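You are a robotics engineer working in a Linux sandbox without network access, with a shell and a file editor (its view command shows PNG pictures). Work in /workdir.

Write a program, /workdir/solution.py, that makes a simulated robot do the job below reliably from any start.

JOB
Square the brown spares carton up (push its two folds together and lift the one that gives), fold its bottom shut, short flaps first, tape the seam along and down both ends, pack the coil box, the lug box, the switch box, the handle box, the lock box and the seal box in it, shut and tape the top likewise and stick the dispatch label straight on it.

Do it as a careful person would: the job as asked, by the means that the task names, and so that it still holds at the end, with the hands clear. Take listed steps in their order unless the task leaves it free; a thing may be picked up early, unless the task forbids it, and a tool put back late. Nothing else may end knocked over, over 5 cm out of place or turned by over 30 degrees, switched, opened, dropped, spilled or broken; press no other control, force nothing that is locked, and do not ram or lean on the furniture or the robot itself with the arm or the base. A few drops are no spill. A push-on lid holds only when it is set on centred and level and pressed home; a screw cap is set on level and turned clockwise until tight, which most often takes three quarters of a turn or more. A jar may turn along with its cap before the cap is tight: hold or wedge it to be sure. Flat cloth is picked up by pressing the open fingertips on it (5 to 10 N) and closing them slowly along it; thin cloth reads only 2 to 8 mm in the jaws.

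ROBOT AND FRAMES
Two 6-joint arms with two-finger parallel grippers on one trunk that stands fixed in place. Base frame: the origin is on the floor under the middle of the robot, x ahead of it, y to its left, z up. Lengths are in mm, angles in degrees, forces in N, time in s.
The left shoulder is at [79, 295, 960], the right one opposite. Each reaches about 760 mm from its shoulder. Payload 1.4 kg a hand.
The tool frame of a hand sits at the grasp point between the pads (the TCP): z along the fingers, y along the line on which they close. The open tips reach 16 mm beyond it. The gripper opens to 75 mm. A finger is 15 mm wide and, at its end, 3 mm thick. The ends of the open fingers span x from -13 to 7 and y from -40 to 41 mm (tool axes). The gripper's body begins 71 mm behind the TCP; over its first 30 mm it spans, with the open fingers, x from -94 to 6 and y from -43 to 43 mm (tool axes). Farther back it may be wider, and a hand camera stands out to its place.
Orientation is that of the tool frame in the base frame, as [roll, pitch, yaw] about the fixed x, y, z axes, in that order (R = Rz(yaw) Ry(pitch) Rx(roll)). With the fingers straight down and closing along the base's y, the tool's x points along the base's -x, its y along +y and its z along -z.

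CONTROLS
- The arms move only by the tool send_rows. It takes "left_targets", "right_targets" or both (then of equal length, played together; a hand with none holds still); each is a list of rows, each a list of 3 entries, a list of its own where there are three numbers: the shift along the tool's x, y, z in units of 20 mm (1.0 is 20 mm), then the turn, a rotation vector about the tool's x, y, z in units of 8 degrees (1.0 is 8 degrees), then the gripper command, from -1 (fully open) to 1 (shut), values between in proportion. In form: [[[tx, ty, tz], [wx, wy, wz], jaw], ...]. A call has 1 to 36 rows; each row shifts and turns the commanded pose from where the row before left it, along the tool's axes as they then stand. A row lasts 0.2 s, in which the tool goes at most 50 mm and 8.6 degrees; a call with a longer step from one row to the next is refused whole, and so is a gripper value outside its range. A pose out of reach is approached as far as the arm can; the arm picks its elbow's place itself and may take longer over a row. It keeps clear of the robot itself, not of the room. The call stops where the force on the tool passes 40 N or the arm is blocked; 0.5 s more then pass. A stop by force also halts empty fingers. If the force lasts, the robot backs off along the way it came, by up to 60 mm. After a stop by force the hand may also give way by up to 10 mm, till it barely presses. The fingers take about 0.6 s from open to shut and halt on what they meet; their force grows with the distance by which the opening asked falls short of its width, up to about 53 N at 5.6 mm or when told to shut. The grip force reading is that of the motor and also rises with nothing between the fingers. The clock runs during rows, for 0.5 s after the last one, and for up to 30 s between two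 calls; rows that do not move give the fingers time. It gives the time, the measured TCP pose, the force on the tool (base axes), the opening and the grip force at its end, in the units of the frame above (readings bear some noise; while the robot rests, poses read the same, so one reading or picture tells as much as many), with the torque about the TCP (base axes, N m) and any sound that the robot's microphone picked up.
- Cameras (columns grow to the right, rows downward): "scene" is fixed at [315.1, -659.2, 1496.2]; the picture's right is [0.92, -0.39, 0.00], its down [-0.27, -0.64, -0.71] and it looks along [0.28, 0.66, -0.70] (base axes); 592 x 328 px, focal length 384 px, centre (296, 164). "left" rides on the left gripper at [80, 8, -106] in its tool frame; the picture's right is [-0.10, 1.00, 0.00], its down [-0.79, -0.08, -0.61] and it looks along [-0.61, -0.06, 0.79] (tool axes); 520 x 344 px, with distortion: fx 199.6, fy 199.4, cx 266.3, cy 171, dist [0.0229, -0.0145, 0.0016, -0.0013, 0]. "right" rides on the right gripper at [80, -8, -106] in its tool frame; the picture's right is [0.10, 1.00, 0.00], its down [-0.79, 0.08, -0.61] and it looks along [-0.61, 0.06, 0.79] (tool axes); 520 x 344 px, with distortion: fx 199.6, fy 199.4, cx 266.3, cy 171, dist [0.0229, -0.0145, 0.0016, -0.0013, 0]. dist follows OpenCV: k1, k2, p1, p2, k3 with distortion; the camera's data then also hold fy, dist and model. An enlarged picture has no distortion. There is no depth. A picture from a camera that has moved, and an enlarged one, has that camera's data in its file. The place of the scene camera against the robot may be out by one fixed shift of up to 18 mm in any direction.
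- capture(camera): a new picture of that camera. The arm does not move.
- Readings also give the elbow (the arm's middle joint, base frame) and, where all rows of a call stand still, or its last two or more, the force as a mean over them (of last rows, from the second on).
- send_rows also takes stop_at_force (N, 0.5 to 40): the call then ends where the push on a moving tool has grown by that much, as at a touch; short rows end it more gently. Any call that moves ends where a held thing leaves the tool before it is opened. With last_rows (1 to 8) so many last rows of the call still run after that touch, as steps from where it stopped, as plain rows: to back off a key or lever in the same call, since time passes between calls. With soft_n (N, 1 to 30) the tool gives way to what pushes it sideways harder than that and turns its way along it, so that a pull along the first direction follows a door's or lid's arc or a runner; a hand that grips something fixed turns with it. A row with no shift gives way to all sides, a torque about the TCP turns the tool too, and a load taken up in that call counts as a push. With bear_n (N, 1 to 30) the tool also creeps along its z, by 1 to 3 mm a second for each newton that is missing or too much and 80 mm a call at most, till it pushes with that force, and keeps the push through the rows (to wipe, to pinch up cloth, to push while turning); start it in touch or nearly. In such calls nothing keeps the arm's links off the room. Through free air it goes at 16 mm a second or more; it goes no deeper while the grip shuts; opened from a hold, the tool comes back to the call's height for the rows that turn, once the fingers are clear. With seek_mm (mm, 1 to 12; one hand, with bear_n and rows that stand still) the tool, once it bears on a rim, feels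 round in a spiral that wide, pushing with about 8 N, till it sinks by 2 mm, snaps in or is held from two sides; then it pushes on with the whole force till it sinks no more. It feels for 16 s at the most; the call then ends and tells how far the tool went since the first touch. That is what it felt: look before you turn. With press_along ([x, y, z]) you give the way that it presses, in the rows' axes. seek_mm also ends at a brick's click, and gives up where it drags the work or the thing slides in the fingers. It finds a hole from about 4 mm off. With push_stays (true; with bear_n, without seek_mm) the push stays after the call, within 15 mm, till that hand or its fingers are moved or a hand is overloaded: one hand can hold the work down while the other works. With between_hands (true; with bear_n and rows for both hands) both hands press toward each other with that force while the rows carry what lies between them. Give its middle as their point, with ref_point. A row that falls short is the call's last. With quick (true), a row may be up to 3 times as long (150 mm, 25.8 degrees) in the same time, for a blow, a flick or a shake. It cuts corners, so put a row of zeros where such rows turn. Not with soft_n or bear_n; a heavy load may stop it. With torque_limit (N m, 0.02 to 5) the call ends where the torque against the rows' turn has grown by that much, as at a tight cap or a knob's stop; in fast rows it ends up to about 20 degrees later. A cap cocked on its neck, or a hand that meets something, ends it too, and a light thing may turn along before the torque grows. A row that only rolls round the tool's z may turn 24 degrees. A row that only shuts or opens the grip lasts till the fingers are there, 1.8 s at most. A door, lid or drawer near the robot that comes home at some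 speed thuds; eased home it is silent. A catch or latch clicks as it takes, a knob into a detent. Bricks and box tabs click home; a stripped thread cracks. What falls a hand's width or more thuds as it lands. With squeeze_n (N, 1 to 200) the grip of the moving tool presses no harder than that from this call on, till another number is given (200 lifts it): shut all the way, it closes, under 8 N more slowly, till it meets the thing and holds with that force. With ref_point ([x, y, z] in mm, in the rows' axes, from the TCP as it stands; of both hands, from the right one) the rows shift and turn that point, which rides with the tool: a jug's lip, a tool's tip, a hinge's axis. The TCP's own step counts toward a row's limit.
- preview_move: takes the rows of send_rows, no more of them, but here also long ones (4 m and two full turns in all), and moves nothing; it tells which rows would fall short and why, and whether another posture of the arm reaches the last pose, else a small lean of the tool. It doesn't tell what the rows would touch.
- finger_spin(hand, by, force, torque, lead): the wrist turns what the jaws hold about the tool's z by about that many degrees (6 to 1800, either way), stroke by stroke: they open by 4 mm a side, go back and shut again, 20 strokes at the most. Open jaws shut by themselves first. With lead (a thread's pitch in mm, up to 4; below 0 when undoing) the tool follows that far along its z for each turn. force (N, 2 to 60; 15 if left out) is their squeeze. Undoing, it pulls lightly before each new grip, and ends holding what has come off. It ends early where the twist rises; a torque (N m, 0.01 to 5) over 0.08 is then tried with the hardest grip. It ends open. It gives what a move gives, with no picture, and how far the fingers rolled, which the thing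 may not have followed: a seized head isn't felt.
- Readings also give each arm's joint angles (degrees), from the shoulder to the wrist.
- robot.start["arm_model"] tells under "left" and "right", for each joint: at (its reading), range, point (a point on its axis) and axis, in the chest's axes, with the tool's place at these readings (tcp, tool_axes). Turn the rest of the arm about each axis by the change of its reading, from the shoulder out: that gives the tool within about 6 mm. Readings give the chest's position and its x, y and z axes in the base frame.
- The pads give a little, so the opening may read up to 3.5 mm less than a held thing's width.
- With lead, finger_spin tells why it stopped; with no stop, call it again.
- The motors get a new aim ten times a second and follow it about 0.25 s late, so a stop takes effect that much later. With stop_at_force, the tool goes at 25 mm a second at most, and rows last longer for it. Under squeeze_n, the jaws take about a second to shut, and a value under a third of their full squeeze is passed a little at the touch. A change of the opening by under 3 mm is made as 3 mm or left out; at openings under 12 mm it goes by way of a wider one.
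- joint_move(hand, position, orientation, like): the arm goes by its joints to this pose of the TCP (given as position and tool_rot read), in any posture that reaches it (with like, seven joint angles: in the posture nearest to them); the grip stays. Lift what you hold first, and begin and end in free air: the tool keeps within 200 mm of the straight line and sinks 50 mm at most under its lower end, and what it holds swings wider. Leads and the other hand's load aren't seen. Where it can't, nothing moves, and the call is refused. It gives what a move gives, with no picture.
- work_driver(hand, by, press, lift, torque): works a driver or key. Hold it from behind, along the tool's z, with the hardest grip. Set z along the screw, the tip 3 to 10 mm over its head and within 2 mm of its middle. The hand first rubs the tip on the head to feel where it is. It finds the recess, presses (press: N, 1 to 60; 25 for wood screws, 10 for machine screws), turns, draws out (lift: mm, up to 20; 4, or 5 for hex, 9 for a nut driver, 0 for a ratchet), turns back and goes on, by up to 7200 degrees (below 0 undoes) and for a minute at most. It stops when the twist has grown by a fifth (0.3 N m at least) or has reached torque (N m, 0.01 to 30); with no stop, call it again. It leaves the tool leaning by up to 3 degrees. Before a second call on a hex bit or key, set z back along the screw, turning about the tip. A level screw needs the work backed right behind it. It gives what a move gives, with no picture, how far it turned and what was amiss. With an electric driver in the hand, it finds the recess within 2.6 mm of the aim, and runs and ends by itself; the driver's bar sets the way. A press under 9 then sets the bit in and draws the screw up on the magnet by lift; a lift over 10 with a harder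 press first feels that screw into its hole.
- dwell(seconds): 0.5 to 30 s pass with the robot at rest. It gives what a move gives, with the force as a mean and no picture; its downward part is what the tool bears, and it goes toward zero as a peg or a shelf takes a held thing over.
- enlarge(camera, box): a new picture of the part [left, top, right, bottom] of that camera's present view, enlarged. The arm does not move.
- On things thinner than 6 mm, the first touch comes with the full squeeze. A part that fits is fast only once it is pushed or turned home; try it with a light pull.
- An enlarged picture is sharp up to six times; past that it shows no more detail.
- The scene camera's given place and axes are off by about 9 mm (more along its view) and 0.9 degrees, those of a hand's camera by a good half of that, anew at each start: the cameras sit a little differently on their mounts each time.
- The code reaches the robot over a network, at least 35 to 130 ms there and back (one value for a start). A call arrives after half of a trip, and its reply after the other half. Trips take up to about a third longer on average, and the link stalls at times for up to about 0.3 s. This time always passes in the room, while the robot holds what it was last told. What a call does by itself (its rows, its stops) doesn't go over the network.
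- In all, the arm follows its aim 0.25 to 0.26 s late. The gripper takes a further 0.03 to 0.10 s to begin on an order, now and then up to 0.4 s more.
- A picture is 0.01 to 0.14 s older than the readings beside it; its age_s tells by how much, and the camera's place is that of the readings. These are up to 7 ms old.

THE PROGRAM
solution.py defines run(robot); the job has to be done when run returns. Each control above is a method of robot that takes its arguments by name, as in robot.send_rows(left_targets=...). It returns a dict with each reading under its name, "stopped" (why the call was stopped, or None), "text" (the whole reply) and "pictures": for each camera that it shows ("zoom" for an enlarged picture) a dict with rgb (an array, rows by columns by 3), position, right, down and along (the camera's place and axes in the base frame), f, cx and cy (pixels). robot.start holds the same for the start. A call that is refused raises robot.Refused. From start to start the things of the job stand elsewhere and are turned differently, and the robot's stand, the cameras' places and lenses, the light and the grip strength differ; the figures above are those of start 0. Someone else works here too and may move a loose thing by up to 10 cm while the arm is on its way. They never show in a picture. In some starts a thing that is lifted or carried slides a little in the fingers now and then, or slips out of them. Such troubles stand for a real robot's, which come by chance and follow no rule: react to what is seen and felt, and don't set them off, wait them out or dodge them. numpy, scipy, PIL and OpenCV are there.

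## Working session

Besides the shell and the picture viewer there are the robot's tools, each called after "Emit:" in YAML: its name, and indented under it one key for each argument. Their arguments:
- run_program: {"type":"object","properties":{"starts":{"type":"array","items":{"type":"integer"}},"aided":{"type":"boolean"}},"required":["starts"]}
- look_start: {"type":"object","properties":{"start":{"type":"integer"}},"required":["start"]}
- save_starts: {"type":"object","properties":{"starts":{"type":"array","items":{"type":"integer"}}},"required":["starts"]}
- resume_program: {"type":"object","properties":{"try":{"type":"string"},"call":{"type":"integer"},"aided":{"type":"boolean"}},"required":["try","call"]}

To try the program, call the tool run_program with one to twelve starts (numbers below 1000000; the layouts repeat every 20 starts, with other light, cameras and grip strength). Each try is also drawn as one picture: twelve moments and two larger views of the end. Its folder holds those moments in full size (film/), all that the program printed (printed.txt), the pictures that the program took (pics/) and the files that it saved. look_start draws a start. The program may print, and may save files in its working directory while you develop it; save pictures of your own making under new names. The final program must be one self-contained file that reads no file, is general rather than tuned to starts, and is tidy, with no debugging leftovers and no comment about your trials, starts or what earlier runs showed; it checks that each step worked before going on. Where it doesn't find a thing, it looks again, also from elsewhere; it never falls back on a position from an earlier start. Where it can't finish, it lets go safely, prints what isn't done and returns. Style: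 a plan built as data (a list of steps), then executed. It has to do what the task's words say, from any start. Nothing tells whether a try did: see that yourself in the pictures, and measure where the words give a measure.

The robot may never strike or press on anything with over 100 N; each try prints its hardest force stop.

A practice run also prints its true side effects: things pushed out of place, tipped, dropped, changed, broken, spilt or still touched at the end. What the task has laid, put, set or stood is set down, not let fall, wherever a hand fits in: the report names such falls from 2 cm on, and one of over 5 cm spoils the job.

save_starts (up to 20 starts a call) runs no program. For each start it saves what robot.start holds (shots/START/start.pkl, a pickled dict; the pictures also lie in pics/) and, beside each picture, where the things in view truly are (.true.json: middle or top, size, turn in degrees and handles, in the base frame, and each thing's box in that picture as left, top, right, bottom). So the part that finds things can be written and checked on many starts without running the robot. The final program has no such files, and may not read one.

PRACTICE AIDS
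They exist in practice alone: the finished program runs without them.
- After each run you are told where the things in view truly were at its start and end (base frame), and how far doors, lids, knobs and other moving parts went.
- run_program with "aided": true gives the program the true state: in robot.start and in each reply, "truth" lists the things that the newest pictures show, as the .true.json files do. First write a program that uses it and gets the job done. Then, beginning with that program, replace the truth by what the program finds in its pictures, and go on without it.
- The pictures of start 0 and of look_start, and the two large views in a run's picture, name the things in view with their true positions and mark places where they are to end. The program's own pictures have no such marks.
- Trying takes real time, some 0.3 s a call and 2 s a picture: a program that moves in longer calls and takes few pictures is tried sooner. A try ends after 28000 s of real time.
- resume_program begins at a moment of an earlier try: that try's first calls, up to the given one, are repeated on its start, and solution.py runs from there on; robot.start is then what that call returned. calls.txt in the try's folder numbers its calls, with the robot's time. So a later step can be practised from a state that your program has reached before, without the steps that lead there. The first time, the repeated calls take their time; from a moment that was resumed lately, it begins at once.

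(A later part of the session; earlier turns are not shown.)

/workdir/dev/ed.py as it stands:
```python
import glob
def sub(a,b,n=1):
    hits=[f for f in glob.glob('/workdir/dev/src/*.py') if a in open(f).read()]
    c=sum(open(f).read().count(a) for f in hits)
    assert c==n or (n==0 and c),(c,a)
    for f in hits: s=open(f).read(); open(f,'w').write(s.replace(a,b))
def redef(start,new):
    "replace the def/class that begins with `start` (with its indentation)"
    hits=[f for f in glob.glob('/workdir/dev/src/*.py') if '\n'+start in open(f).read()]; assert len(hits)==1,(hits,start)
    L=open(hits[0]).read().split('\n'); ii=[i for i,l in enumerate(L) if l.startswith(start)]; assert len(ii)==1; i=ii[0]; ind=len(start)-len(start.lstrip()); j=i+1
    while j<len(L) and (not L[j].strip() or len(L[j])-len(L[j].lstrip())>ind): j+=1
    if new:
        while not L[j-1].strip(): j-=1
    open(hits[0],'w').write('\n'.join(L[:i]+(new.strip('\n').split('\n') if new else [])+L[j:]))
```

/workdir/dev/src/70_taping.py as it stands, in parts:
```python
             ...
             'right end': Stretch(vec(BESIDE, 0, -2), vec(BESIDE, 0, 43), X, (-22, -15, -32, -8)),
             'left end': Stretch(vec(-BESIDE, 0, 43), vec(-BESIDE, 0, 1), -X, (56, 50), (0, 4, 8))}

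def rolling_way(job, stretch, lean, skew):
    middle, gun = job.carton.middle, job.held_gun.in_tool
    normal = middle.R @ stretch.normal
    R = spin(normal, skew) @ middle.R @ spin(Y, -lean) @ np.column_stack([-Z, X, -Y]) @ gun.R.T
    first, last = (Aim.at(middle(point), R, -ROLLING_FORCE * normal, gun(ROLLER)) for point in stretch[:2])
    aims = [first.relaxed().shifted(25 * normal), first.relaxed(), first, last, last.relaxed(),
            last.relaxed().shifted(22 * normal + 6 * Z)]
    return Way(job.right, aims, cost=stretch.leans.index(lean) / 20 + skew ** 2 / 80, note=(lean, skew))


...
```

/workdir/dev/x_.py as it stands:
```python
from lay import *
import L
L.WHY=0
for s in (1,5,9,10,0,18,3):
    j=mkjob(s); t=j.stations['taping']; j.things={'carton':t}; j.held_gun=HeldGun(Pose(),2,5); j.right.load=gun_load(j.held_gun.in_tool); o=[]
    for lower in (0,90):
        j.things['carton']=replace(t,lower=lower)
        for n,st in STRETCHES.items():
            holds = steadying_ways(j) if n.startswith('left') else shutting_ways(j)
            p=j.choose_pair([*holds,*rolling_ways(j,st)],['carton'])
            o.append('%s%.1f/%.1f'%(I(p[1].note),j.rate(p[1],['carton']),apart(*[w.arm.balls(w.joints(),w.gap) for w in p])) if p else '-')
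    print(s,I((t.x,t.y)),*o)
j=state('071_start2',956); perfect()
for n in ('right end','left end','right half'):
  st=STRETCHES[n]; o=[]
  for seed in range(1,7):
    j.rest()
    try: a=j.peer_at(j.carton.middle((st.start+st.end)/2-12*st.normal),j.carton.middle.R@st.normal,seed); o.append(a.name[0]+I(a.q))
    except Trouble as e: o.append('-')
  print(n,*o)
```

```bash
cd /workdir/dev; cat > y_.py <<'E'
from ed import *
sub("(0, 4, 8))}","(0, 3, 6))}")
sub("skew ** 2 / 80","skew ** 2 / 45")
E
python3 y_.py; sed -i 's/071_start2.,956/071_start2'"'"',982/; s/(1,5,9,10,0,18,3)/(1,3)/' x_.py; python3 x_.py; ls -l --time-style=+%H:%M ../runs/071*/state38.pkl ../runs/071*/log.pkl ../runs/071*/film.png | awk '{print $6,$7}'; python3 b.py go; du -sh ../runs; df -h /workdir | tail -1
```

```text
1 (418,-160) (-10,0)1.0/1.0 (10,0)1.0/0.3 (-8,0)1.0/1.0 (50,3)0.6/1.0 (-10,0)1.0/1.0 (10,0)1.0/0.3 (-22,0)1.0/1.0 (50,6)0.5/1.0
3 (428,-140) (-10,0)1.0/1.0 (10,0)1.0/0.3 (-8,0)1.0/1.0 (50,0)0.8/1.0 (-10,0)1.0/1.0 (10,0)1.0/0.3 (-22,0)1.0/1.0 (50,3)0.4/1.0
right end r(-4,32,89,9,19,-78) r(-25,43,95,-52,74,-62) r(-6,36,101,-17,45,-82) r(-25,26,104,-21,54,-86) r(-32,35,114,-59,58,-59) r(-16,31,116,-50,46,-81)
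left end l(-28,-7,107,59,-4,7) l(-29,-15,116,53,-7,-9) l(-15,2,108,52,-7,8) l(-19,-1,99,61,0,-10) l(-27,-5,112,47,-4,-18) l(-26,-19,115,48,-7,5)
right half l(-40,20,77,48,6,16) l(-40,12,79,47,-12,13) l(-44,9,84,43,-11,6) l(-27,9,97,41,-4,-33) l(-37,1,101,43,-4,-20) r(-4,-23,129,21,6,-20)
00:00 ../runs/071_start1/film.png
11:34 ../runs/071_start1/log.pkl
11:17 ../runs/071_start1/state38.pkl
00:00 ../runs/071_start10/film.png
11:30 ../runs/071_start10/log.pkl
11:17 ../runs/071_start10/state38.pkl
00:00 ../runs/071_start2/film.png
11:56 ../runs/071_start2/log.pkl
11:16 ../runs/071_start2/state38.pkl
00:00 ../runs/071_start9/film.png
11:20 ../runs/071_start9/log.pkl
11:17 ../runs/071_start9/state38.pkl
smoke ok send_rows
7.7G	../runs
/dev/vda        252G  9.2G   72G  12% /
```

Emit:
run_program:
  starts: [21,23,24,25,26,29,30,32,34,35]
  aided: true

```text
start 21: the program ran to its end; ended at 978 s after 519 calls; force stops 0; side effects: none; picture: runs/072_start21/film.png
truly, at the start (base frame, mm): brown spares carton middle [473.0, -253.0, 742.0], turned -69.0 degrees; coil box middle [376.0, 134.0, 759.0], turned -79.0 degrees; brown spares carton inside top [432.0, -269.0, 818.0], turned -69.0 degrees; lug box middle [480.0, -70.0, 757.0], turned 107.0 degrees; switch box middle [493.0, 8.0, 755.0], turned 84.0 degrees; handle box middle [289.0, 201.0, 754.0], turned 7.0 degrees; lock box middle [527.0, 136.0, 753.0], turned -146.0 degrees; seal box middle [388.0, -55.0, 752.0], turned -110.0 degrees; dispatch label middle [644.0, -12.0, 815.0], turned -64.0 degrees; brown spares carton left bottom flap middle [381.0, -251.0, 748.0], turned to 0.0 degrees (shut 90.0, open 0.0); brown spares carton front bottom flap middle [391.0, -286.0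, 742.0], turned to 0.0 degrees (shut 90.0, open 0.0); brown spares carton left wall middle [460.0, -221.0, 748.0], turned to 2.0 degrees (shut 90.0, open 0.0); brown spares carton back bottom flap middle [445.0, -425.0, 751.0], turned to 0.0 degrees (shut 90.0, open 0.0); brown spares carton left top flap middle [540.0, -190.0, 748.0], turned to 0.0 degrees (shut 90.0, open 0.0); brown spares carton front top flap middle [556.0, -221.0, 742.0], turned to 0.0 degrees (shut 90.0, open 0.0); brown spares carton back wall middle [528.0, -393.0, 751.0], turned to 178.0 degrees (shut 90.0, open 0.0)
truly, at the end (base frame, mm): brown spares carton middle [269.0, -143.0, 866.0], turned -88.0 degrees; coil box middle [376.0, 134.0, 759.0], turned -79.0 degrees; brown spares carton inside top [346.0, -140.0, 911.0], turned -88.0 degrees; lug box middle [471.0, 223.0, 757.0], turned 0.0 degrees; switch box middle [322.0, 297.0, 755.0], turned 141.0 degrees; handle box middle [289.0, 201.0, 754.0], turned 7.0 degrees; lock box middle [527.0, 136.0, 753.0], turned -146.0 degrees; seal box middle [372.0, 219.0, 752.0], turned -180.0 degrees; dispatch label middle [644.0, -12.0, 815.0], turned -64.0 degrees; brown spares carton right bottom flap middle [350.0, -216.0, 913.0], turned to 89.9 degrees (shut 90.0, open 0.0); brown spares carton front bottom flap middle [308.0, -142.0, 917.0], turned to 90.2 degrees (shut 90.0, open 0.0); brown spares carton right wall middle [350.0, -254.0, 866.0], turned to 88.2 degrees (shut 90.0, open 0.0); brown spares carton back bottom flap middle [385.0, -144.0, 917.0], turned to 90.2 degrees (shut 90.0, open 0.0); brown spares carton left bottom flap middle [343.0, -69.0, 912.0], turned to 91.7 degrees (shut 90.0, open 0.0); brown spares carton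 left wall middle [343.0, -31.0, 866.0], turned to 88.2 degrees (shut 90.0, open 0.0); brown spares carton right top flap middle [350.0, -254.0, 782.0], turned to 1.5 degrees (shut 90.0, open 0.0)
truly, parts that move: brown spares carton left bottom flap turns from 90 (shut) to 0 (open) degrees: 0 at the start, 0 to 152.5 on the way, 91.7 at the end; brown spares carton front bottom flap turns from 90 (shut) to 0 (open) degrees: 0 at the start, 0 to 90.4 on the way, 90.2 at the end; brown spares carton left wall turns from 90 (shut) to 0 (open) degrees: 2 at the start, 2 to 102.8 on the way, 88.2 at the end; brown spares carton back bottom flap turns from 90 (shut) to 0 (open) degrees: 0 at the start, 0 to 90.4 on the way, 90.2 at the end; brown spares carton left top flap turns from 90 (shut) to 0 (open) degrees: 0 at the start, 0 to 1.5 on the way, 1.4 at the end; brown spares carton front top flap turns from 90 (shut) to 0 (open) degrees: 0 at the start, 0 to 2 on the way, 1.6 at the end; brown spares carton back wall turns from 90 (shut) to 0 (open) degrees: 178 at the start, 45 to 178 on the way, 91.8 at the end; brown spares carton back top flap turns from 90 (shut) to 0 (open) degrees: 0 at the start, -0.6 to 2 on the way, 0.1 at the end
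FAILED 18 stand it on its bottom

start 23: the program ran to its end; ended at 644 s after 328 calls; force stops 0; side effects: none; picture: runs/072_start23/film.png
truly, at the start (base frame, mm): brown spares carton middle [504.0, -62.0, 742.0], turned -91.0 degrees; coil box middle [543.0, 224.0, 759.0], turned 28.0 degrees; brown spares carton inside top [459.0, -61.0, 818.0], turned -91.0 degrees; lug box middle [555.0, 121.0, 757.0], turned -178.0 degrees; switch box middle [622.0, 124.0, 755.0], turned 11.0 degrees; handle box middle [501.0, 379.0, 754.0], turned 161.0 degrees; lock box middle [386.0, 300.0, 753.0], turned 24.0 degrees; seal box middle [449.0, 172.0, 752.0], turned 78.0 degrees; dispatch label middle [644.0, 253.0, 815.0], turned -85.0 degrees; brown spares carton front bottom flap middle [415.0, -61.0, 742.0], turned to 0.0 degrees (shut 90.0, open 0.0); brown spares carton left bottom flap middle [419.0, -25.0, 748.0], turned to 0.0 degrees (shut 90.0, open 0.0); brown spares carton back bottom flap middle [413.0, -210.0, 751.0], turned to 0.0 degrees (shut 90.0, open 0.0); brown spares carton right bottom flap middle [417.0, -246.0, 744.0], turned to -0.0 degrees (shut 90.0, open 0.0); brown spares carton left wall middle [504.0, -26.0, 748.0], turned to 2.0 degrees (shut 90.0, open 0.0); brown spares carton back wall middle [502.0, -211.0, 751.0], turned to 178.0 degrees (shut 90.0, open 0.0); brown spares carton right wall middle [502.0, -247.0, 744.0], turned to 2.0 degrees (shut 90.0, open 0.0)
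truly, at the end (base frame, mm): brown spares carton middle [385.0, -208.0, 866.0], turned -34.0 degrees; coil box middle [543.0, 224.0, 759.0], turned 28.0 degrees; brown spares carton inside top [428.0, -144.0, 911.0], turned -34.0 degrees; lug box middle [555.0, 121.0, 757.0], turned -178.0 degrees; switch box middle [622.0, 124.0, 755.0], turned 11.0 degrees; handle box middle [501.0, 379.0, 754.0], turned 161.0 degrees; lock box middle [386.0, 300.0, 753.0], turned 24.0 degrees; seal box middle [449.0, 172.0, 752.0], turned 78.0 degrees; dispatch label middle [644.0, 253.0, 815.0], turned -85.0 degrees; blue tape gun middle [533.0, -526.0, 789.0], turned 134.0 degrees; brown spares carton right wall middle [522.0, -207.0, 866.0], turned to 88.5 degrees (shut 90.0, open 0.0); brown spares carton right bottom flap middle [491.0, -185.0, 913.0], turned to 91.0 degrees (shut 90.0, open 0.0); brown spares carton front bottom flap middle [406.0, -176.0, 917.0], turned to 90.4 degrees (shut 90.0, open 0.0); brown spares carton right top flap middle [522.0, -208.0, 782.0], turned to -0.0 degrees (shut 90.0, open 0.0); brown spares carton front top flap middle [386.0, -207.0, 778.0], turned to 1.6 degrees (shut 90.0, open 0.0); brown spares carton left wall middle [336.0, -83.0, 866.0], turned to 88.5 degrees (shut 90.0, open 0.0)
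truly, parts that move: brown spares carton front bottom flap turns from 90 (shut) to 0 (open) degrees: 0 at the start, -3.8 to 90.5 on the way, 90.4 at the end; brown spares carton left bottom flap turns from 90 (shut) to 0 (open) degrees: 0 at the start, 0 to 158 on the way, 93.4 at the end; brown spares carton back bottom flap turns from 90 (shut) to 0 (open) degrees: 0 at the start, -4.7 to 90.4 on the way, 90.4 at the end; brown spares carton right bottom flap turns from 90 (shut) to 0 (open) degrees: -0 at the start, -0 to 143.7 on the way, 91 at the end; brown spares carton left wall turns from 90 (shut) to 0 (open) degrees: 2 at the start, 2 to 102.6 on the way, 88.5 at the end; brown spares carton back wall turns from 90 (shut) to 0 (open) degrees: 178 at the start, 45 to 178 on the way, 91.5 at the end; brown spares carton right wall turns from 90 (shut) to 0 (open) degrees: 2 at the start, 2 to 135 on the way, 88.5 at the end; brown spares carton left top flap turns from 90 (shut) to 0 (open) degrees: 0 at the start, 0 to 0 on the way, 0 at the end
FAILED 15 lay the tape gun down

start 24: the program ran to its end; ended at 1177 s after 724 calls; force stops 0; side effects: none; picture: runs/072_start24/film.png
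truly, at the start (base frame, mm): brown spares carton middle [432.0, -178.0, 742.0], turned -59.0 degrees; coil box middle [429.0, 105.0, 759.0], turned 74.0 degrees; brown spares carton inside top [394.0, -201.0, 818.0], turned -59.0 degrees; lug box middle [565.0, 81.0, 757.0], turned 92.0 degrees; switch box middle [570.0, 300.0, 755.0], turned -180.0 degrees; handle box middle [360.0, -18.0, 754.0], turned -90.0 degrees; lock box middle [365.0, 205.0, 753.0], turned -146.0 degrees; seal box middle [337.0, 109.0, 752.0], turned -66.0 degrees; dispatch label middle [654.0, 66.0, 815.0], turned -95.0 degrees; brown spares carton left bottom flap middle [341.0, -191.0, 748.0], turned to 0.0 degrees (shut 90.0, open 0.0); brown spares carton front bottom flap middle [356.0, -223.0, 742.0], turned to 0.0 degrees (shut 90.0, open 0.0); brown spares carton left wall middle [414.0, -148.0, 748.0], turned to 2.0 degrees (shut 90.0, open 0.0); brown spares carton left top flap middle [487.0, -104.0, 748.0], turned to 0.0 degrees (shut 90.0, open 0.0); brown spares carton front top flap middle [508.0, -132.0, 742.0], turned to 0.0 degrees (shut 90.0, open 0.0); brown spares carton back bottom flap middle [433.0, -352.0, 751.0], turned to 0.0 degrees (shut 90.0, open 0.0); brown spares carton back wall middle [509.0, -306.0, 751.0], turned to 178.0 degrees (shut 90.0, open 0.0)
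truly, at the end (base frame, mm): brown spares carton middle [482.0, -140.0, 792.0], turned -89.0 degrees; lug box middle [437.0, -150.0, 763.0], turned 179.0 degrees; handle box middle [494.0, 170.0, 754.0], turned 161.0 degrees; lock box middle [365.0, 205.0, 753.0], turned -146.0 degrees; seal box middle [337.0, 109.0, 752.0], turned -66.0 degrees; dispatch label middle [654.0, 66.0, 815.0], turned -95.0 degrees; brown spares carton back top flap middle [329.0, -144.0, 881.0], turned to 0.8 degrees (shut 90.0, open 0.0); brown spares carton right top flap middle [407.0, -253.0, 877.0], turned to -0.0 degrees (shut 90.0, open 0.0); brown spares carton left top flap middle [403.0, -30.0, 877.0], turned to 0.0 degrees (shut 90.0, open 0.0); brown spares carton back wall middle [328.0, -144.0, 792.0], turned to 90.8 degrees (shut 90.0, open 0.0); brown spares carton right wall middle [406.0, -253.0, 792.0], turned to 89.2 degrees (shut 90.0, open 0.0); brown spares carton front top flap middle [481.0, -140.0, 881.0], turned to 0.9 degrees (shut 90.0, open 0.0); brown spares carton left wall middle [403.0, -30.0, 792.0], turned to 89.2 degrees (shut 90.0, open 0.0); brown spares carton right bottom flap middle [406.0, -215.0, 746.0], turned to 89.9 degrees (shut 90.0, open 0.0); brown spares carton front bottom flap middle [444.0, -140.0, 742.0], turned to 90.2 degrees (shut 90.0, open 0.0)
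truly, parts that move: brown spares carton left bottom flap turns from 90 (shut) to 0 (open) degrees: 0 at the start, 0 to 149.5 on the way, 89.9 at the end; brown spares carton front bottom flap turns from 90 (shut) to 0 (open) degrees: 0 at the start, -1.4 to 90.4 on the way, 90.2 at the end; brown spares carton left wall turns from 90 (shut) to 0 (open) degrees: 2 at the start, 2 to 103.1 on the way, 89.2 at the end; brown spares carton left top flap turns from 90 (shut) to 0 (open) degrees: 0 at the start, 0 to 0 on the way, 0 at the end; brown spares carton front top flap turns from 90 (shut) to 0 (open) degrees: 0 at the start, -3.5 to 2.3 on the way, 0.9 at the end; brown spares carton back bottom flap turns from 90 (shut) to 0 (open) degrees: 0 at the start, -1.5 to 90.3 on the way, 90.2 at the end; brown spares carton back wall turns from 90 (shut) to 0 (open) degrees: 178 at the start, 45 to 178 on the way, 90.8 at the end; brown spares carton back top flap turns from 90 (shut) to 0 (open) degrees: 0 at the start, -0.4 to 1.8 on the way, 0.8 at the end
FAILED 21 pack the switch box

start 25: the program ran to its end; ended at 1142 s after 691 calls; force stops 0; side effects: none; picture: runs/072_start25/film.png
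truly, at the start (base frame, mm): brown spares carton middle [520.0, -180.0, 742.0], turned -92.0 degrees; coil box middle [556.0, 253.0, 759.0], turned -175.0 degrees; brown spares carton inside top [475.0, -178.0, 818.0], turned -92.0 degrees; lug box middle [531.0, 6.0, 757.0], turned -16.0 degrees; switch box middle [646.0, 160.0, 755.0], turned 164.0 degrees; handle box middle [419.0, 165.0, 754.0], turned -153.0 degrees; lock box middle [434.0, 65.0, 753.0], turned -102.0 degrees; seal box middle [452.0, -4.0, 752.0], turned 55.0 degrees; dispatch label middle [680.0, 4.0, 815.0], turned -60.0 degrees; brown spares carton front bottom flap middle [431.0, -177.0, 742.0], turned to 0.0 degrees (shut 90.0, open 0.0); brown spares carton left bottom flap middle [436.0, -142.0, 748.0], turned to 0.0 degrees (shut 90.0, open 0.0); brown spares carton back bottom flap middle [426.0, -327.0, 751.0], turned to 0.0 degrees (shut 90.0, open 0.0); brown spares carton left wall middle [521.0, -144.0, 748.0], turned to 2.0 degrees (shut 90.0, open 0.0); brown spares carton back wall middle [515.0, -329.0, 751.0], turned to 178.0 degrees (shut 90.0, open 0.0); brown spares carton right wall middle [514.0, -365.0, 744.0], turned to 2.0 degrees (shut 90.0, open 0.0); brown spares carton left top flap middle [605.0, -147.0, 748.0], turned to 0.0 degrees (shut 90.0, open 0.0)
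truly, at the end (base frame, mm): brown spares carton middle [485.0, -134.0, 792.0], turned -91.0 degrees; coil box middle [375.0, -137.0, 763.0], turned -180.0 degrees; lug box middle [439.0, -142.0, 763.0], turned -2.0 degrees; switch box middle [378.0, -62.0, 762.0], turned 178.0 degrees; handle box middle [419.0, 165.0, 754.0], turned -153.0 degrees; lock box middle [347.0, 126.0, 753.0], turned 0.0 degrees; seal box middle [344.0, 250.0, 752.0], turned -1.0 degrees; dispatch label middle [680.0, 4.0, 815.0], turned -60.0 degrees; brown spares carton back top flap middle [332.0, -138.0, 881.0], turned to 1.1 degrees (shut 90.0, open 0.0); brown spares carton right top flap middle [407.0, -248.0, 877.0], turned to 0.0 degrees (shut 90.0, open 0.0); brown spares carton left top flap middle [410.0, -24.0, 877.0], turned to 0.0 degrees (shut 90.0, open 0.0); brown spares carton right wall middle [407.0, -248.0, 792.0], turned to 87.8 degrees (shut 90.0, open 0.0); brown spares carton back wall middle [332.0, -138.0, 792.0], turned to 92.2 degrees (shut 90.0, open 0.0); brown spares carton front top flap middle [485.0, -134.0, 881.0], turned to 0.4 degrees (shut 90.0, open 0.0); brown spares carton left wall middle [410.0, -24.0, 792.0], turned to 87.8 degrees (shut 90.0, open 0.0); brown spares carton right bottom flap middle [406.0, -210.0, 746.0], turned to 89.9 degrees (shut 90.0, open 0.0)
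truly, parts that move: brown spares carton front bottom flap turns from 90 (shut) to 0 (open) degrees: 0 at the start, -6.1 to 90.4 on the way, 90.2 at the end; brown spares carton left bottom flap turns from 90 (shut) to 0 (open) degrees: 0 at the start, 0 to 151.5 on the way, 89.9 at the end; brown spares carton back bottom flap turns from 90 (shut) to 0 (open) degrees: 0 at the start, -6.8 to 90.4 on the way, 90.2 at the end; brown spares carton left wall turns from 90 (shut) to 0 (open) degrees: 2 at the start, 2 to 101.5 on the way, 87.8 at the end; brown spares carton back wall turns from 90 (shut) to 0 (open) degrees: 178 at the start, 45 to 178 on the way, 92.2 at the end; brown spares carton right wall turns from 90 (shut) to 0 (open) degrees: 2 at the start, 2 to 135 on the way, 87.8 at the end; brown spares carton left top flap turns from 90 (shut) to 0 (open) degrees: 0 at the start, 0 to 0 on the way, 0 at the end; brown spares carton front top flap turns from 90 (shut) to 0 (open) degrees: 0 at the start, -0.4 to 2.3 on the way, 0.4 at the end
FAILED 21 pack the switch box

start 26: the program ran to its end; ended at 1852 s after 1067 calls; force stops 0; side effects: spares gun is still touched; picture: runs/072_start26/film.png
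truly, at the start (base frame, mm): brown spares carton middle [520.0, -268.0, 742.0], turned -88.0 degrees; coil box middle [464.0, 77.0, 759.0], turned -10.0 degrees; brown spares carton inside top [476.0, -270.0, 818.0], turned -88.0 degrees; lug box middle [620.0, -49.0, 757.0], turned -61.0 degrees; switch box middle [547.0, 81.0, 755.0], turned 48.0 degrees; handle box middle [552.0, 213.0, 754.0], turned -30.0 degrees; lock box middle [514.0, -19.0, 753.0], turned -16.0 degrees; seal box middle [407.0, -3.0, 752.0], turned 99.0 degrees; dispatch label middle [695.0, 114.0, 815.0], turned -105.0 degrees; brown spares carton left bottom flap middle [434.0, -236.0, 748.0], turned to 0.0 degrees (shut 90.0, open 0.0); brown spares carton front bottom flap middle [431.0, -271.0, 742.0], turned to 0.0 degrees (shut 90.0, open 0.0); brown spares carton left wall middle [519.0, -233.0, 748.0], turned to 2.0 degrees (shut 90.0, open 0.0); brown spares carton back bottom flap middle [436.0, -421.0, 751.0], turned to 0.0 degrees (shut 90.0, open 0.0); brown spares carton left top flap middle [604.0, -231.0, 748.0], turned to 0.0 degrees (shut 90.0, open 0.0); brown spares carton back wall middle [525.0, -418.0, 751.0], turned to 178.0 degrees (shut 90.0, open 0.0); brown spares carton front top flap middle [609.0, -266.0, 742.0], turned to 0.0 degrees (shut 90.0, open 0.0)
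truly, at the end (base frame, mm): brown spares carton middle [477.0, -73.0, 792.0], turned -35.0 degrees; lock box middle [484.0, -204.0, 760.0], turned -122.0 degrees; seal box middle [517.0, -155.0, 759.0], turned 55.0 degrees; dispatch label middle [695.0, 114.0, 815.0], turned -105.0 degrees; blue tape gun middle [388.0, -540.0, 979.0], turned 15.0 degrees; brown spares carton back top flap middle [410.0, -176.0, 866.0], turned to 53.2 degrees (shut 90.0, open 0.0); brown spares carton front top flap middle [475.0, -76.0, 881.0], turned to 5.8 degrees (shut 90.0, open 0.0); brown spares carton left top flap middle [375.0, -94.0, 842.0], turned to 86.1 degrees (shut 90.0, open 0.0); brown spares carton back wall middle [393.0, -201.0, 792.0], turned to 91.5 degrees (shut 90.0, open 0.0); brown spares carton right top flap middle [495.0, -180.0, 840.0], turned to 88.3 degrees (shut 90.0, open 0.0); brown spares carton left wall middle [343.0, -73.0, 792.0], turned to 88.5 degrees (shut 90.0, open 0.0); brown spares carton right wall middle [527.0, -201.0, 792.0], turned to 88.5 degrees (shut 90.0, open 0.0)
truly, parts that move: brown spares carton left bottom flap turns from 90 (shut) to 0 (open) degrees: 0 at the start, 0 to 158.8 on the way, 89.7 at the end; brown spares carton front bottom flap turns from 90 (shut) to 0 (open) degrees: 0 at the start, -5.9 to 90.6 on the way, 90 at the end; brown spares carton left wall turns from 90 (shut) to 0 (open) degrees: 2 at the start, 2 to 101.7 on the way, 88.5 at the end; brown spares carton back bottom flap turns from 90 (shut) to 0 (open) degrees: 0 at the start, -6.9 to 90.4 on the way, 90 at the end; brown spares carton left top flap turns from 90 (shut) to 0 (open) degrees: 0 at the start, 0 to 137 on the way, 86.1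 at the end; brown spares carton back wall turns from 90 (shut) to 0 (open) degrees: 178 at the start, 45 to 178 on the way, 91.5 at the end; brown spares carton front top flap turns from 90 (shut) to 0 (open) degrees: 0 at the start, -0.4 to 13.2 on the way, 5.8 at the end; brown spares carton right wall turns from 90 (shut) to 0 (open) degrees: 2 at the start, 2 to 135 on the way, 88.5 at the end
FAILED 30 tape the right half of the top

start 29: the program ran to its end; ended at 1230 s after 777 calls; force stops 0; side effects: none; picture: runs/072_start29/film.png
truly, at the start (base frame, mm): brown spares carton middle [477.0, -241.0, 742.0], turned -77.0 degrees; coil box middle [449.0, 150.0, 759.0], turned 6.0 degrees; brown spares carton inside top [434.0, -250.0, 818.0], turned -77.0 degrees; lug box middle [576.0, 98.0, 757.0], turned 117.0 degrees; switch box middle [470.0, -58.0, 755.0], turned 173.0 degrees; handle box middle [336.0, 131.0, 754.0], turned -73.0 degrees; lock box middle [420.0, 55.0, 753.0], turned -129.0 degrees; seal box middle [327.0, -99.0, 752.0], turned 79.0 degrees; dispatch label middle [563.0, -22.0, 815.0], turned -85.0 degrees; brown spares carton left bottom flap middle [387.0, -225.0, 748.0], turned to 0.0 degrees (shut 90.0, open 0.0); brown spares carton front bottom flap middle [391.0, -260.0, 742.0], turned to 0.0 degrees (shut 90.0, open 0.0); brown spares carton left wall middle [470.0, -206.0, 748.0], turned to 2.0 degrees (shut 90.0, open 0.0); brown spares carton back bottom flap middle [424.0, -406.0, 751.0], turned to 0.0 degrees (shut 90.0, open 0.0); brown spares carton back wall middle [510.0, -387.0, 751.0], turned to 178.0 degrees (shut 90.0, open 0.0); brown spares carton left top flap middle [553.0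, -188.0, 748.0], turned to 0.0 degrees (shut 90.0, open 0.0); brown spares carton front top flap middle [564.0, -221.0, 742.0], turned to 0.0 degrees (shut 90.0, open 0.0)
truly, at the end (base frame, mm): brown spares carton middle [431.0, -150.0, 792.0], turned -90.0 degrees; coil box middle [320.0, -144.0, 765.0], turned -177.0 degrees; lug box middle [386.0, -147.0, 763.0], turned 179.0 degrees; switch box middle [328.0, -72.0, 762.0], turned -179.0 degrees; handle box middle [336.0, 131.0, 754.0], turned -73.0 degrees; lock box middle [423.0, 245.0, 753.0], turned 180.0 degrees; seal box middle [323.0, 226.0, 752.0], turned 180.0 degrees; dispatch label middle [563.0, -22.0, 815.0], turned -85.0 degrees; brown spares carton back top flap middle [278.0, -154.0, 881.0], turned to 1.1 degrees (shut 90.0, open 0.0); brown spares carton right top flap middle [355.0, -264.0, 877.0], turned to -0.0 degrees (shut 90.0, open 0.0); brown spares carton right wall middle [355.0, -264.0, 792.0], turned to 88.7 degrees (shut 90.0, open 0.0); brown spares carton back wall middle [277.0, -154.0, 792.0], turned to 91.3 degrees (shut 90.0, open 0.0); brown spares carton front top flap middle [430.0, -150.0, 881.0], turned to 0.9 degrees (shut 90.0, open 0.0); brown spares carton left top flap middle [354.0, -39.0, 877.0], turned to -1.5 degrees (shut 90.0, open 0.0); brown spares carton right bottom flap middle [354.0, -226.0, 746.0], turned to 89.9 degrees (shut 90.0, open 0.0); brown spares carton left wall middle [354.0, -40.0, 792.0], turned to 88.7 degrees (shut 90.0, open 0.0)
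truly, parts that move: brown spares carton left bottom flap turns from 90 (shut) to 0 (open) degrees: 0 at the start, 0 to 155.7 on the way, 89.9 at the end; brown spares carton front bottom flap turns from 90 (shut) to 0 (open) degrees: 0 at the start, 0 to 90.7 on the way, 90.3 at the end; brown spares carton left wall turns from 90 (shut) to 0 (open) degrees: 2 at the start, 2 to 102.8 on the way, 88.7 at the end; brown spares carton back bottom flap turns from 90 (shut) to 0 (open) degrees: 0 at the start, 0 to 90.5 on the way, 90.2 at the end; brown spares carton back wall turns from 90 (shut) to 0 (open) degrees: 178 at the start, 45 to 178 on the way, 91.3 at the end; brown spares carton left top flap turns from 90 (shut) to 0 (open) degrees: 0 at the start, -4.3 to 1 on the way, -1.5 at the end; brown spares carton front top flap turns from 90 (shut) to 0 (open) degrees: 0 at the start, -1.2 to 2.3 on the way, 0.9 at the end; brown spares carton back top flap turns from 90 (shut) to 0 (open) degrees: 0 at the start, -0.4 to 1.3 on the way, 1.1 at the end
FAILED 21 pack the switch box

start 30: the program ran to its end; ended at 963 s after 524 calls; force stops 0; side effects: none; picture: runs/072_start30/film.png
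truly, at the start (base frame, mm): brown spares carton middle [419.0, -220.0, 742.0], turned -73.0 degrees; coil box middle [455.0, 224.0, 759.0], turned -151.0 degrees; brown spares carton inside top [376.0, -233.0, 818.0], turned -73.0 degrees; lug box middle [335.0, 205.0, 757.0], turned 51.0 degrees; switch box middle [329.0, -35.0, 755.0], turned 64.0 degrees; handle box middle [565.0, 228.0, 754.0], turned 178.0 degrees; lock box middle [326.0, 67.0, 753.0], turned -156.0 degrees; seal box middle [410.0, -6.0, 752.0], turned 52.0 degrees; dispatch label middle [556.0, 57.0, 815.0], turned -76.0 degrees; brown spares carton left bottom flap middle [327.0, -211.0, 748.0], turned to 0.0 degrees (shut 90.0, open 0.0); brown spares carton front bottom flap middle [334.0, -246.0, 742.0], turned to 0.0 degrees (shut 90.0, open 0.0); brown spares carton left wall middle [409.0, -187.0, 748.0], turned to 2.0 degrees (shut 90.0, open 0.0); brown spares carton back bottom flap middle [377.0, -389.0, 751.0], turned to 0.0 degrees (shut 90.0, open 0.0); brown spares carton back wall middle [462.0, -364.0, 751.0], turned to 178.0 degrees (shut 90.0, open 0.0); brown spares carton left top flap middle [490.0, -162.0, 748.0], turned to 0.0 degrees (shut 90.0, open 0.0); brown spares carton front top flap middle [504.0, -195.0, 742.0], turned to 0.0 degrees (shut 90.0, open 0.0)
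truly, at the end (base frame, mm): brown spares carton middle [406.0, -157.0, 895.0], turned -91.0 degrees; coil box middle [455.0, 224.0, 759.0], turned -151.0 degrees; brown spares carton inside top [450.0, -158.0, 819.0], turned -91.0 degrees; lug box middle [335.0, 205.0, 757.0], turned 51.0 degrees; switch box middle [402.0, 126.0, 755.0], turned -1.0 degrees; handle box middle [565.0, 228.0, 754.0], turned 178.0 degrees; lock box middle [302.0, 125.0, 753.0], turned -21.0 degrees; seal box middle [304.0, 299.0, 752.0], turned -161.0 degrees; dispatch label middle [556.0, 57.0, 815.0], turned -76.0 degrees; brown spares carton front top flap middle [317.0, -155.0, 895.0], turned to 0.9 degrees (shut 90.0, open 0.0); brown spares carton right top flap middle [318.0, -270.0, 819.0], turned to -0.0 degrees (shut 90.0, open 0.0); brown spares carton right wall middle [403.0, -272.0, 818.0], turned to 87.5 degrees (shut 90.0, open 0.0); brown spares carton front bottom flap middle [456.0, -158.0, 857.0], turned to 90.2 degrees (shut 90.0, open 0.0); brown spares carton right bottom flap middle [451.0, -235.0, 817.0], turned to 89.9 degrees (shut 90.0, open 0.0); brown spares carton left top flap middle [323.0, -46.0, 818.0], turned to 0.0 degrees (shut 90.0, open 0.0); brown spares carton left wall middle [408.0, -48.0, 818.0], turned to 87.5 degrees (shut 90.0, open 0.0)
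truly, parts that move: brown spares carton left bottom flap turns from 90 (shut) to 0 (open) degrees: 0 at the start, 0 to 157.7 on the way, 90.9 at the end; brown spares carton front bottom flap turns from 90 (shut) to 0 (open) degrees: 0 at the start, -6.5 to 90.4 on the way, 90.2 at the end; brown spares carton left wall turns from 90 (shut) to 0 (open) degrees: 2 at the start, 2 to 101.8 on the way, 87.5 at the end; brown spares carton back bottom flap turns from 90 (shut) to 0 (open) degrees: 0 at the start, -8.3 to 90.3 on the way, 90.1 at the end; brown spares carton back wall turns from 90 (shut) to 0 (open) degrees: 178 at the start, 45 to 178 on the way, 92.5 at the end; brown spares carton left top flap turns from 90 (shut) to 0 (open) degrees: 0 at the start, 0 to 0 on the way, 0 at the end; brown spares carton front top flap turns from 90 (shut) to 0 (open) degrees: 0 at the start, 0 to 2 on the way, 0.9 at the end; brown spares carton back top flap turns from 90 (shut) to 0 (open) degrees: 0 at the start, 0 to 1.3 on the way, 1.3 at the end
FAILED 18 stand it on its bottom

start 32: the program ran to its end; ended at 113 s after 121 calls; force stops 0; side effects: none; picture: runs/072_start32/film.png
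truly, at the start (base frame, mm): brown spares carton middle [490.0, -46.0, 742.0], turned -69.0 degrees; coil box middle [525.0, 384.0, 759.0], turned -177.0 degrees; brown spares carton inside top [449.0, -62.0, 818.0], turned -69.0 degrees; lug box middle [492.0, 127.0, 757.0], turned -71.0 degrees; switch box middle [548.0, 256.0, 755.0], turned -138.0 degrees; handle box middle [448.0, 239.0, 754.0], turned -12.0 degrees; lock box middle [407.0, 338.0, 753.0], turned 171.0 degrees; seal box middle [404.0, 130.0, 752.0], turned -47.0 degrees; dispatch label middle [728.0, 149.0, 815.0], turned -63.0 degrees; brown spares carton left bottom flap middle [398.0, -44.0, 748.0], turned to 0.0 degrees (shut 90.0, open 0.0); brown spares carton front bottom flap middle [407.0, -78.0, 742.0], turned to 0.0 degrees (shut 90.0, open 0.0); brown spares carton left wall middle [478.0, -14.0, 748.0], turned to 2.0 degrees (shut 90.0, open 0.0); brown spares carton back bottom flap middle [460.0, -218.0, 751.0], turned to 0.0 degrees (shut 90.0, open 0.0); brown spares carton left top flap middle [557.0, 17.0, 748.0], turned to 0.0 degrees (shut 90.0, open 0.0); brown spares carton back wall middle [543.0, -187.0, 751.0], turned to 178.0 degrees (shut 90.0, open 0.0); brown spares carton front top flap middle [573.0, -15.0, 742.0], turned to 0.0 degrees (shut 90.0, open 0.0)
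truly, at the end (base frame, mm): brown spares carton middle [279.0, -670.0, 2.0], turned 107.0 degrees; coil box middle [525.0, 384.0, 759.0], turned -177.0 degrees; brown spares carton inside top [322.0, -657.0, 78.0], turned 107.0 degrees; lug box middle [492.0, 127.0, 757.0], turned -71.0 degrees; switch box middle [548.0, 256.0, 755.0], turned -138.0 degrees; handle box middle [448.0, 239.0, 754.0], turned -12.0 degrees; lock box middle [407.0, 338.0, 753.0], turned 171.0 degrees; seal box middle [404.0, 130.0, 752.0], turned -47.0 degrees; dispatch label middle [728.0, 149.0, 815.0], turned -63.0 degrees
truly, parts that move: brown spares carton left bottom flap turns from 90 (shut) to 0 (open) degrees: 0 at the start, 0 to 0 on the way, 0 at the end; brown spares carton front bottom flap turns from 90 (shut) to 0 (open) degrees: 0 at the start, 0 to 0 on the way, 0 at the end; brown spares carton left wall turns from 90 (shut) to 0 (open) degrees: 2 at the start, 2 to 2 on the way, 2 at the end; brown spares carton back bottom flap turns from 90 (shut) to 0 (open) degrees: 0 at the start, 0 to 0 on the way, 0 at the end; brown spares carton left top flap turns from 90 (shut) to 0 (open) degrees: 0 at the start, 0 to 0 on the way, 0 at the end; brown spares carton back wall turns from 90 (shut) to 0 (open) degrees: 178 at the start, 178 to 178 on the way, 178 at the end; brown spares carton front top flap turns from 90 (shut) to 0 (open) degrees: 0 at the start, 0 to 0 on the way, 0 at the end; brown spares carton back top flap turns from 90 (shut) to 0 (open) degrees: 0 at the start, 0 to 0 on the way, 0 at the end
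FAILED 2 slide the flat carton into reach

start 34: the program ran to its end; ended at 219 s after 148 calls; force stops 0; side effects: none; picture: runs/072_start34/film.png
truly, at the start (base frame, mm): coil box middle [500.0, 120.0, 759.0], turned 128.0 degrees; brown spares carton inside top [382.0, -296.0, 818.0], turned -61.0 degrees; lug box middle [437.0, -27.0, 757.0], turned 172.0 degrees; switch box middle [543.0, -96.0, 755.0], turned -101.0 degrees; handle box middle [387.0, 205.0, 754.0], turned -132.0 degrees; lock box middle [412.0, 78.0, 753.0], turned -88.0 degrees; seal box middle [340.0, 52.0, 752.0], turned -103.0 degrees; dispatch label middle [651.0, -3.0, 815.0], turned -99.0 degrees; brown spares carton left bottom flap middle [330.0, -284.0, 748.0], turned to 0.0 degrees (shut 90.0, open 0.0); brown spares carton front bottom flap middle [343.0, -317.0, 742.0], turned to 0.0 degrees (shut 90.0, open 0.0); brown spares carton left wall middle [404.0, -243.0, 748.0], turned to 2.0 degrees (shut 90.0, open 0.0); brown spares carton back bottom flap middle [416.0, -448.0, 751.0], turned to 0.0 degrees (shut 90.0, open 0.0); brown spares carton left top flap middle [479.0, -203.0, 748.0], turned to 0.0 degrees (shut 90.0, open 0.0); brown spares carton front top flap middle [499.0, -231.0, 742.0], turned to 0.0 degrees (shut 90.0, open 0.0); brown spares carton back wall middle [493.0, -406.0, 751.0], turned to 178.0 degrees (shut 90.0, open 0.0); brown spares carton back top flap middle [571.0, -363.0, 751.0], turned to 0.0 degrees (shut 90.0, open 0.0)
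truly, at the end (base frame, mm): brown spares carton middle [421.0, -274.0, 742.0], turned -61.0 degrees; coil box middle [500.0, 120.0, 759.0], turned 128.0 degrees; brown spares carton inside top [382.0, -296.0, 818.0], turned -61.0 degrees; lug box middle [437.0, -27.0, 757.0], turned 172.0 degrees; switch box middle [543.0, -96.0, 755.0], turned -101.0 degrees; handle box middle [387.0, 205.0, 754.0], turned -132.0 degrees; lock box middle [412.0, 78.0, 753.0], turned -88.0 degrees; seal box middle [340.0, 52.0, 752.0], turned -103.0 degrees; dispatch label middle [651.0, -3.0, 815.0], turned -99.0 degrees; brown spares carton left bottom flap middle [330.0, -284.0, 748.0], turned to 0.0 degrees (shut 90.0, open 0.0); brown spares carton left wall middle [404.0, -243.0, 748.0], turned to 2.0 degrees (shut 90.0, open 0.0); brown spares carton front bottom flap middle [343.0, -317.0, 742.0], turned to 0.0 degrees (shut 90.0, open 0.0); brown spares carton left top flap middle [479.0, -203.0, 748.0], turned to 0.0 degrees (shut 90.0, open 0.0); brown spares carton front top flap middle [499.0, -231.0, 742.0], turned to 0.0 degrees (shut 90.0, open 0.0)
truly, parts that move: brown spares carton left bottom flap turns from 90 (shut) to 0 (open) degrees: 0 at the start, 0 to 0 on the way, 0 at the end; brown spares carton front bottom flap turns from 90 (shut) to 0 (open) degrees: 0 at the start, 0 to 0 on the way, 0 at the end; brown spares carton left wall turns from 90 (shut) to 0 (open) degrees: 2 at the start, 2 to 2 on the way, 2 at the end; brown spares carton back bottom flap turns from 90 (shut) to 0 (open) degrees: 0 at the start, 0 to 0 on the way, 0 at the end; brown spares carton left top flap turns from 90 (shut) to 0 (open) degrees: 0 at the start, 0 to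 0 on the way, 0 at the end; brown spares carton front top flap turns from 90 (shut) to 0 (open) degrees: 0 at the start, 0 to 0 on the way, 0 at the end; brown spares carton back wall turns from 90 (shut) to 0 (open) degrees: 178 at the start, 178 to 178 on the way, 178 at the end; brown spares carton back top flap turns from 90 (shut) to 0 (open) degrees: 0 at the start, 0 to 0 on the way, 0 at the end
FAILED 0 find everything

start 35: the program ran to its end; ended at 1227 s after 762 calls; force stops 0; side effects: none; picture: runs/072_start35/film.png
truly, at the start (base frame, mm): brown spares carton middle [453.0, -165.0, 742.0], turned -52.0 degrees; coil box middle [468.0, 75.0, 759.0], turned -20.0 degrees; brown spares carton inside top [418.0, -193.0, 818.0], turned -52.0 degrees; lug box middle [542.0, 210.0, 757.0], turned -63.0 degrees; switch box middle [376.0, 252.0, 755.0], turned 102.0 degrees; handle box middle [361.0, 168.0, 754.0], turned 17.0 degrees; lock box middle [692.0, -45.0, 753.0], turned -144.0 degrees; seal box middle [358.0, 5.0, 752.0], turned -2.0 degrees; dispatch label middle [654.0, 73.0, 815.0], turned -72.0 degrees; brown spares carton left bottom flap middle [365.0, -190.0, 748.0], turned to 0.0 degrees (shut 90.0, open 0.0); brown spares carton front bottom flap middle [383.0, -220.0, 742.0], turned to 0.0 degrees (shut 90.0, open 0.0); brown spares carton left wall middle [432.0, -138.0, 748.0], turned to 2.0 degrees (shut 90.0, open 0.0); brown spares carton back bottom flap middle [476.0, -338.0, 751.0], turned to 0.0 degrees (shut 90.0, open 0.0); brown spares carton left top flap middle [498.0, -85.0, 748.0], turned to 0.0 degrees (shut 90.0, open 0.0); brown spares carton front top flap middle [523.0, -110.0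, 742.0], turned to 0.0 degrees (shut 90.0, open 0.0); brown spares carton back wall middle [546.0, -283.0, 751.0], turned to 178.0 degrees (shut 90.0, open 0.0)
truly, at the end (base frame, mm): brown spares carton middle [480.0, -145.0, 792.0], turned -92.0 degrees; coil box middle [368.0, -143.0, 763.0], turned 178.0 degrees; lug box middle [434.0, -149.0, 762.0], turned -3.0 degrees; switch box middle [375.0, -68.0, 762.0], turned 179.0 degrees; handle box middle [361.0, 168.0, 754.0], turned 17.0 degrees; lock box middle [464.0, 121.0, 753.0], turned -160.0 degrees; seal box middle [445.0, 197.0, 752.0], turned 19.0 degrees; dispatch label middle [654.0, 73.0, 815.0], turned -72.0 degrees; brown spares carton back top flap middle [327.0, -142.0, 881.0], turned to 0.9 degrees (shut 90.0, open 0.0); brown spares carton right top flap middle [400.0, -255.0, 877.0], turned to -0.0 degrees (shut 90.0, open 0.0); brown spares carton left top flap middle [406.0, -32.0, 877.0], turned to 0.0 degrees (shut 90.0, open 0.0); brown spares carton back wall middle [326.0, -142.0, 792.0], turned to 90.9 degrees (shut 90.0, open 0.0); brown spares carton right wall middle [400.0, -255.0, 792.0], turned to 89.1 degrees (shut 90.0, open 0.0); brown spares carton left wall middle [406.0, -32.0, 792.0], turned to 89.1 degrees (shut 90.0, open 0.0); brown spares carton front top flap middle [480.0, -145.0, 881.0], turned to -0.6 degrees (shut 90.0, open 0.0); brown spares carton right bottom flap middle [401.0, -217.0, 746.0], turned to 89.8 degrees (shut 90.0, open 0.0)
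truly, parts that move: brown spares carton left bottom flap turns from 90 (shut) to 0 (open) degrees: 0 at the start, 0 to 160.3 on the way, 89.8 at the end; brown spares carton front bottom flap turns from 90 (shut) to 0 (open) degrees: 0 at the start, -8.4 to 90.3 on the way, 90.1 at the end; brown spares carton left wall turns from 90 (shut) to 0 (open) degrees: 2 at the start, 2 to 102.3 on the way, 89.1 at the end; brown spares carton back bottom flap turns from 90 (shut) to 0 (open) degrees: 0 at the start, -9.3 to 90.4 on the way, 90.1 at the end; brown spares carton left top flap turns from 90 (shut) to 0 (open) degrees: 0 at the start, 0 to 0 on the way, 0 at the end; brown spares carton front top flap turns from 90 (shut) to 0 (open) degrees: 0 at the start, -2.9 to 1.4 on the way, -0.6 at the end; brown spares carton back wall turns from 90 (shut) to 0 (open) degrees: 178 at the start, 45 to 178 on the way, 90.9 at the end; brown spares carton back top flap turns from 90 (shut) to 0 (open) degrees: 0 at the start, -0.6 to 1.7 on the way, 0.9 at the end
FAILED 21 pack the switch box
```

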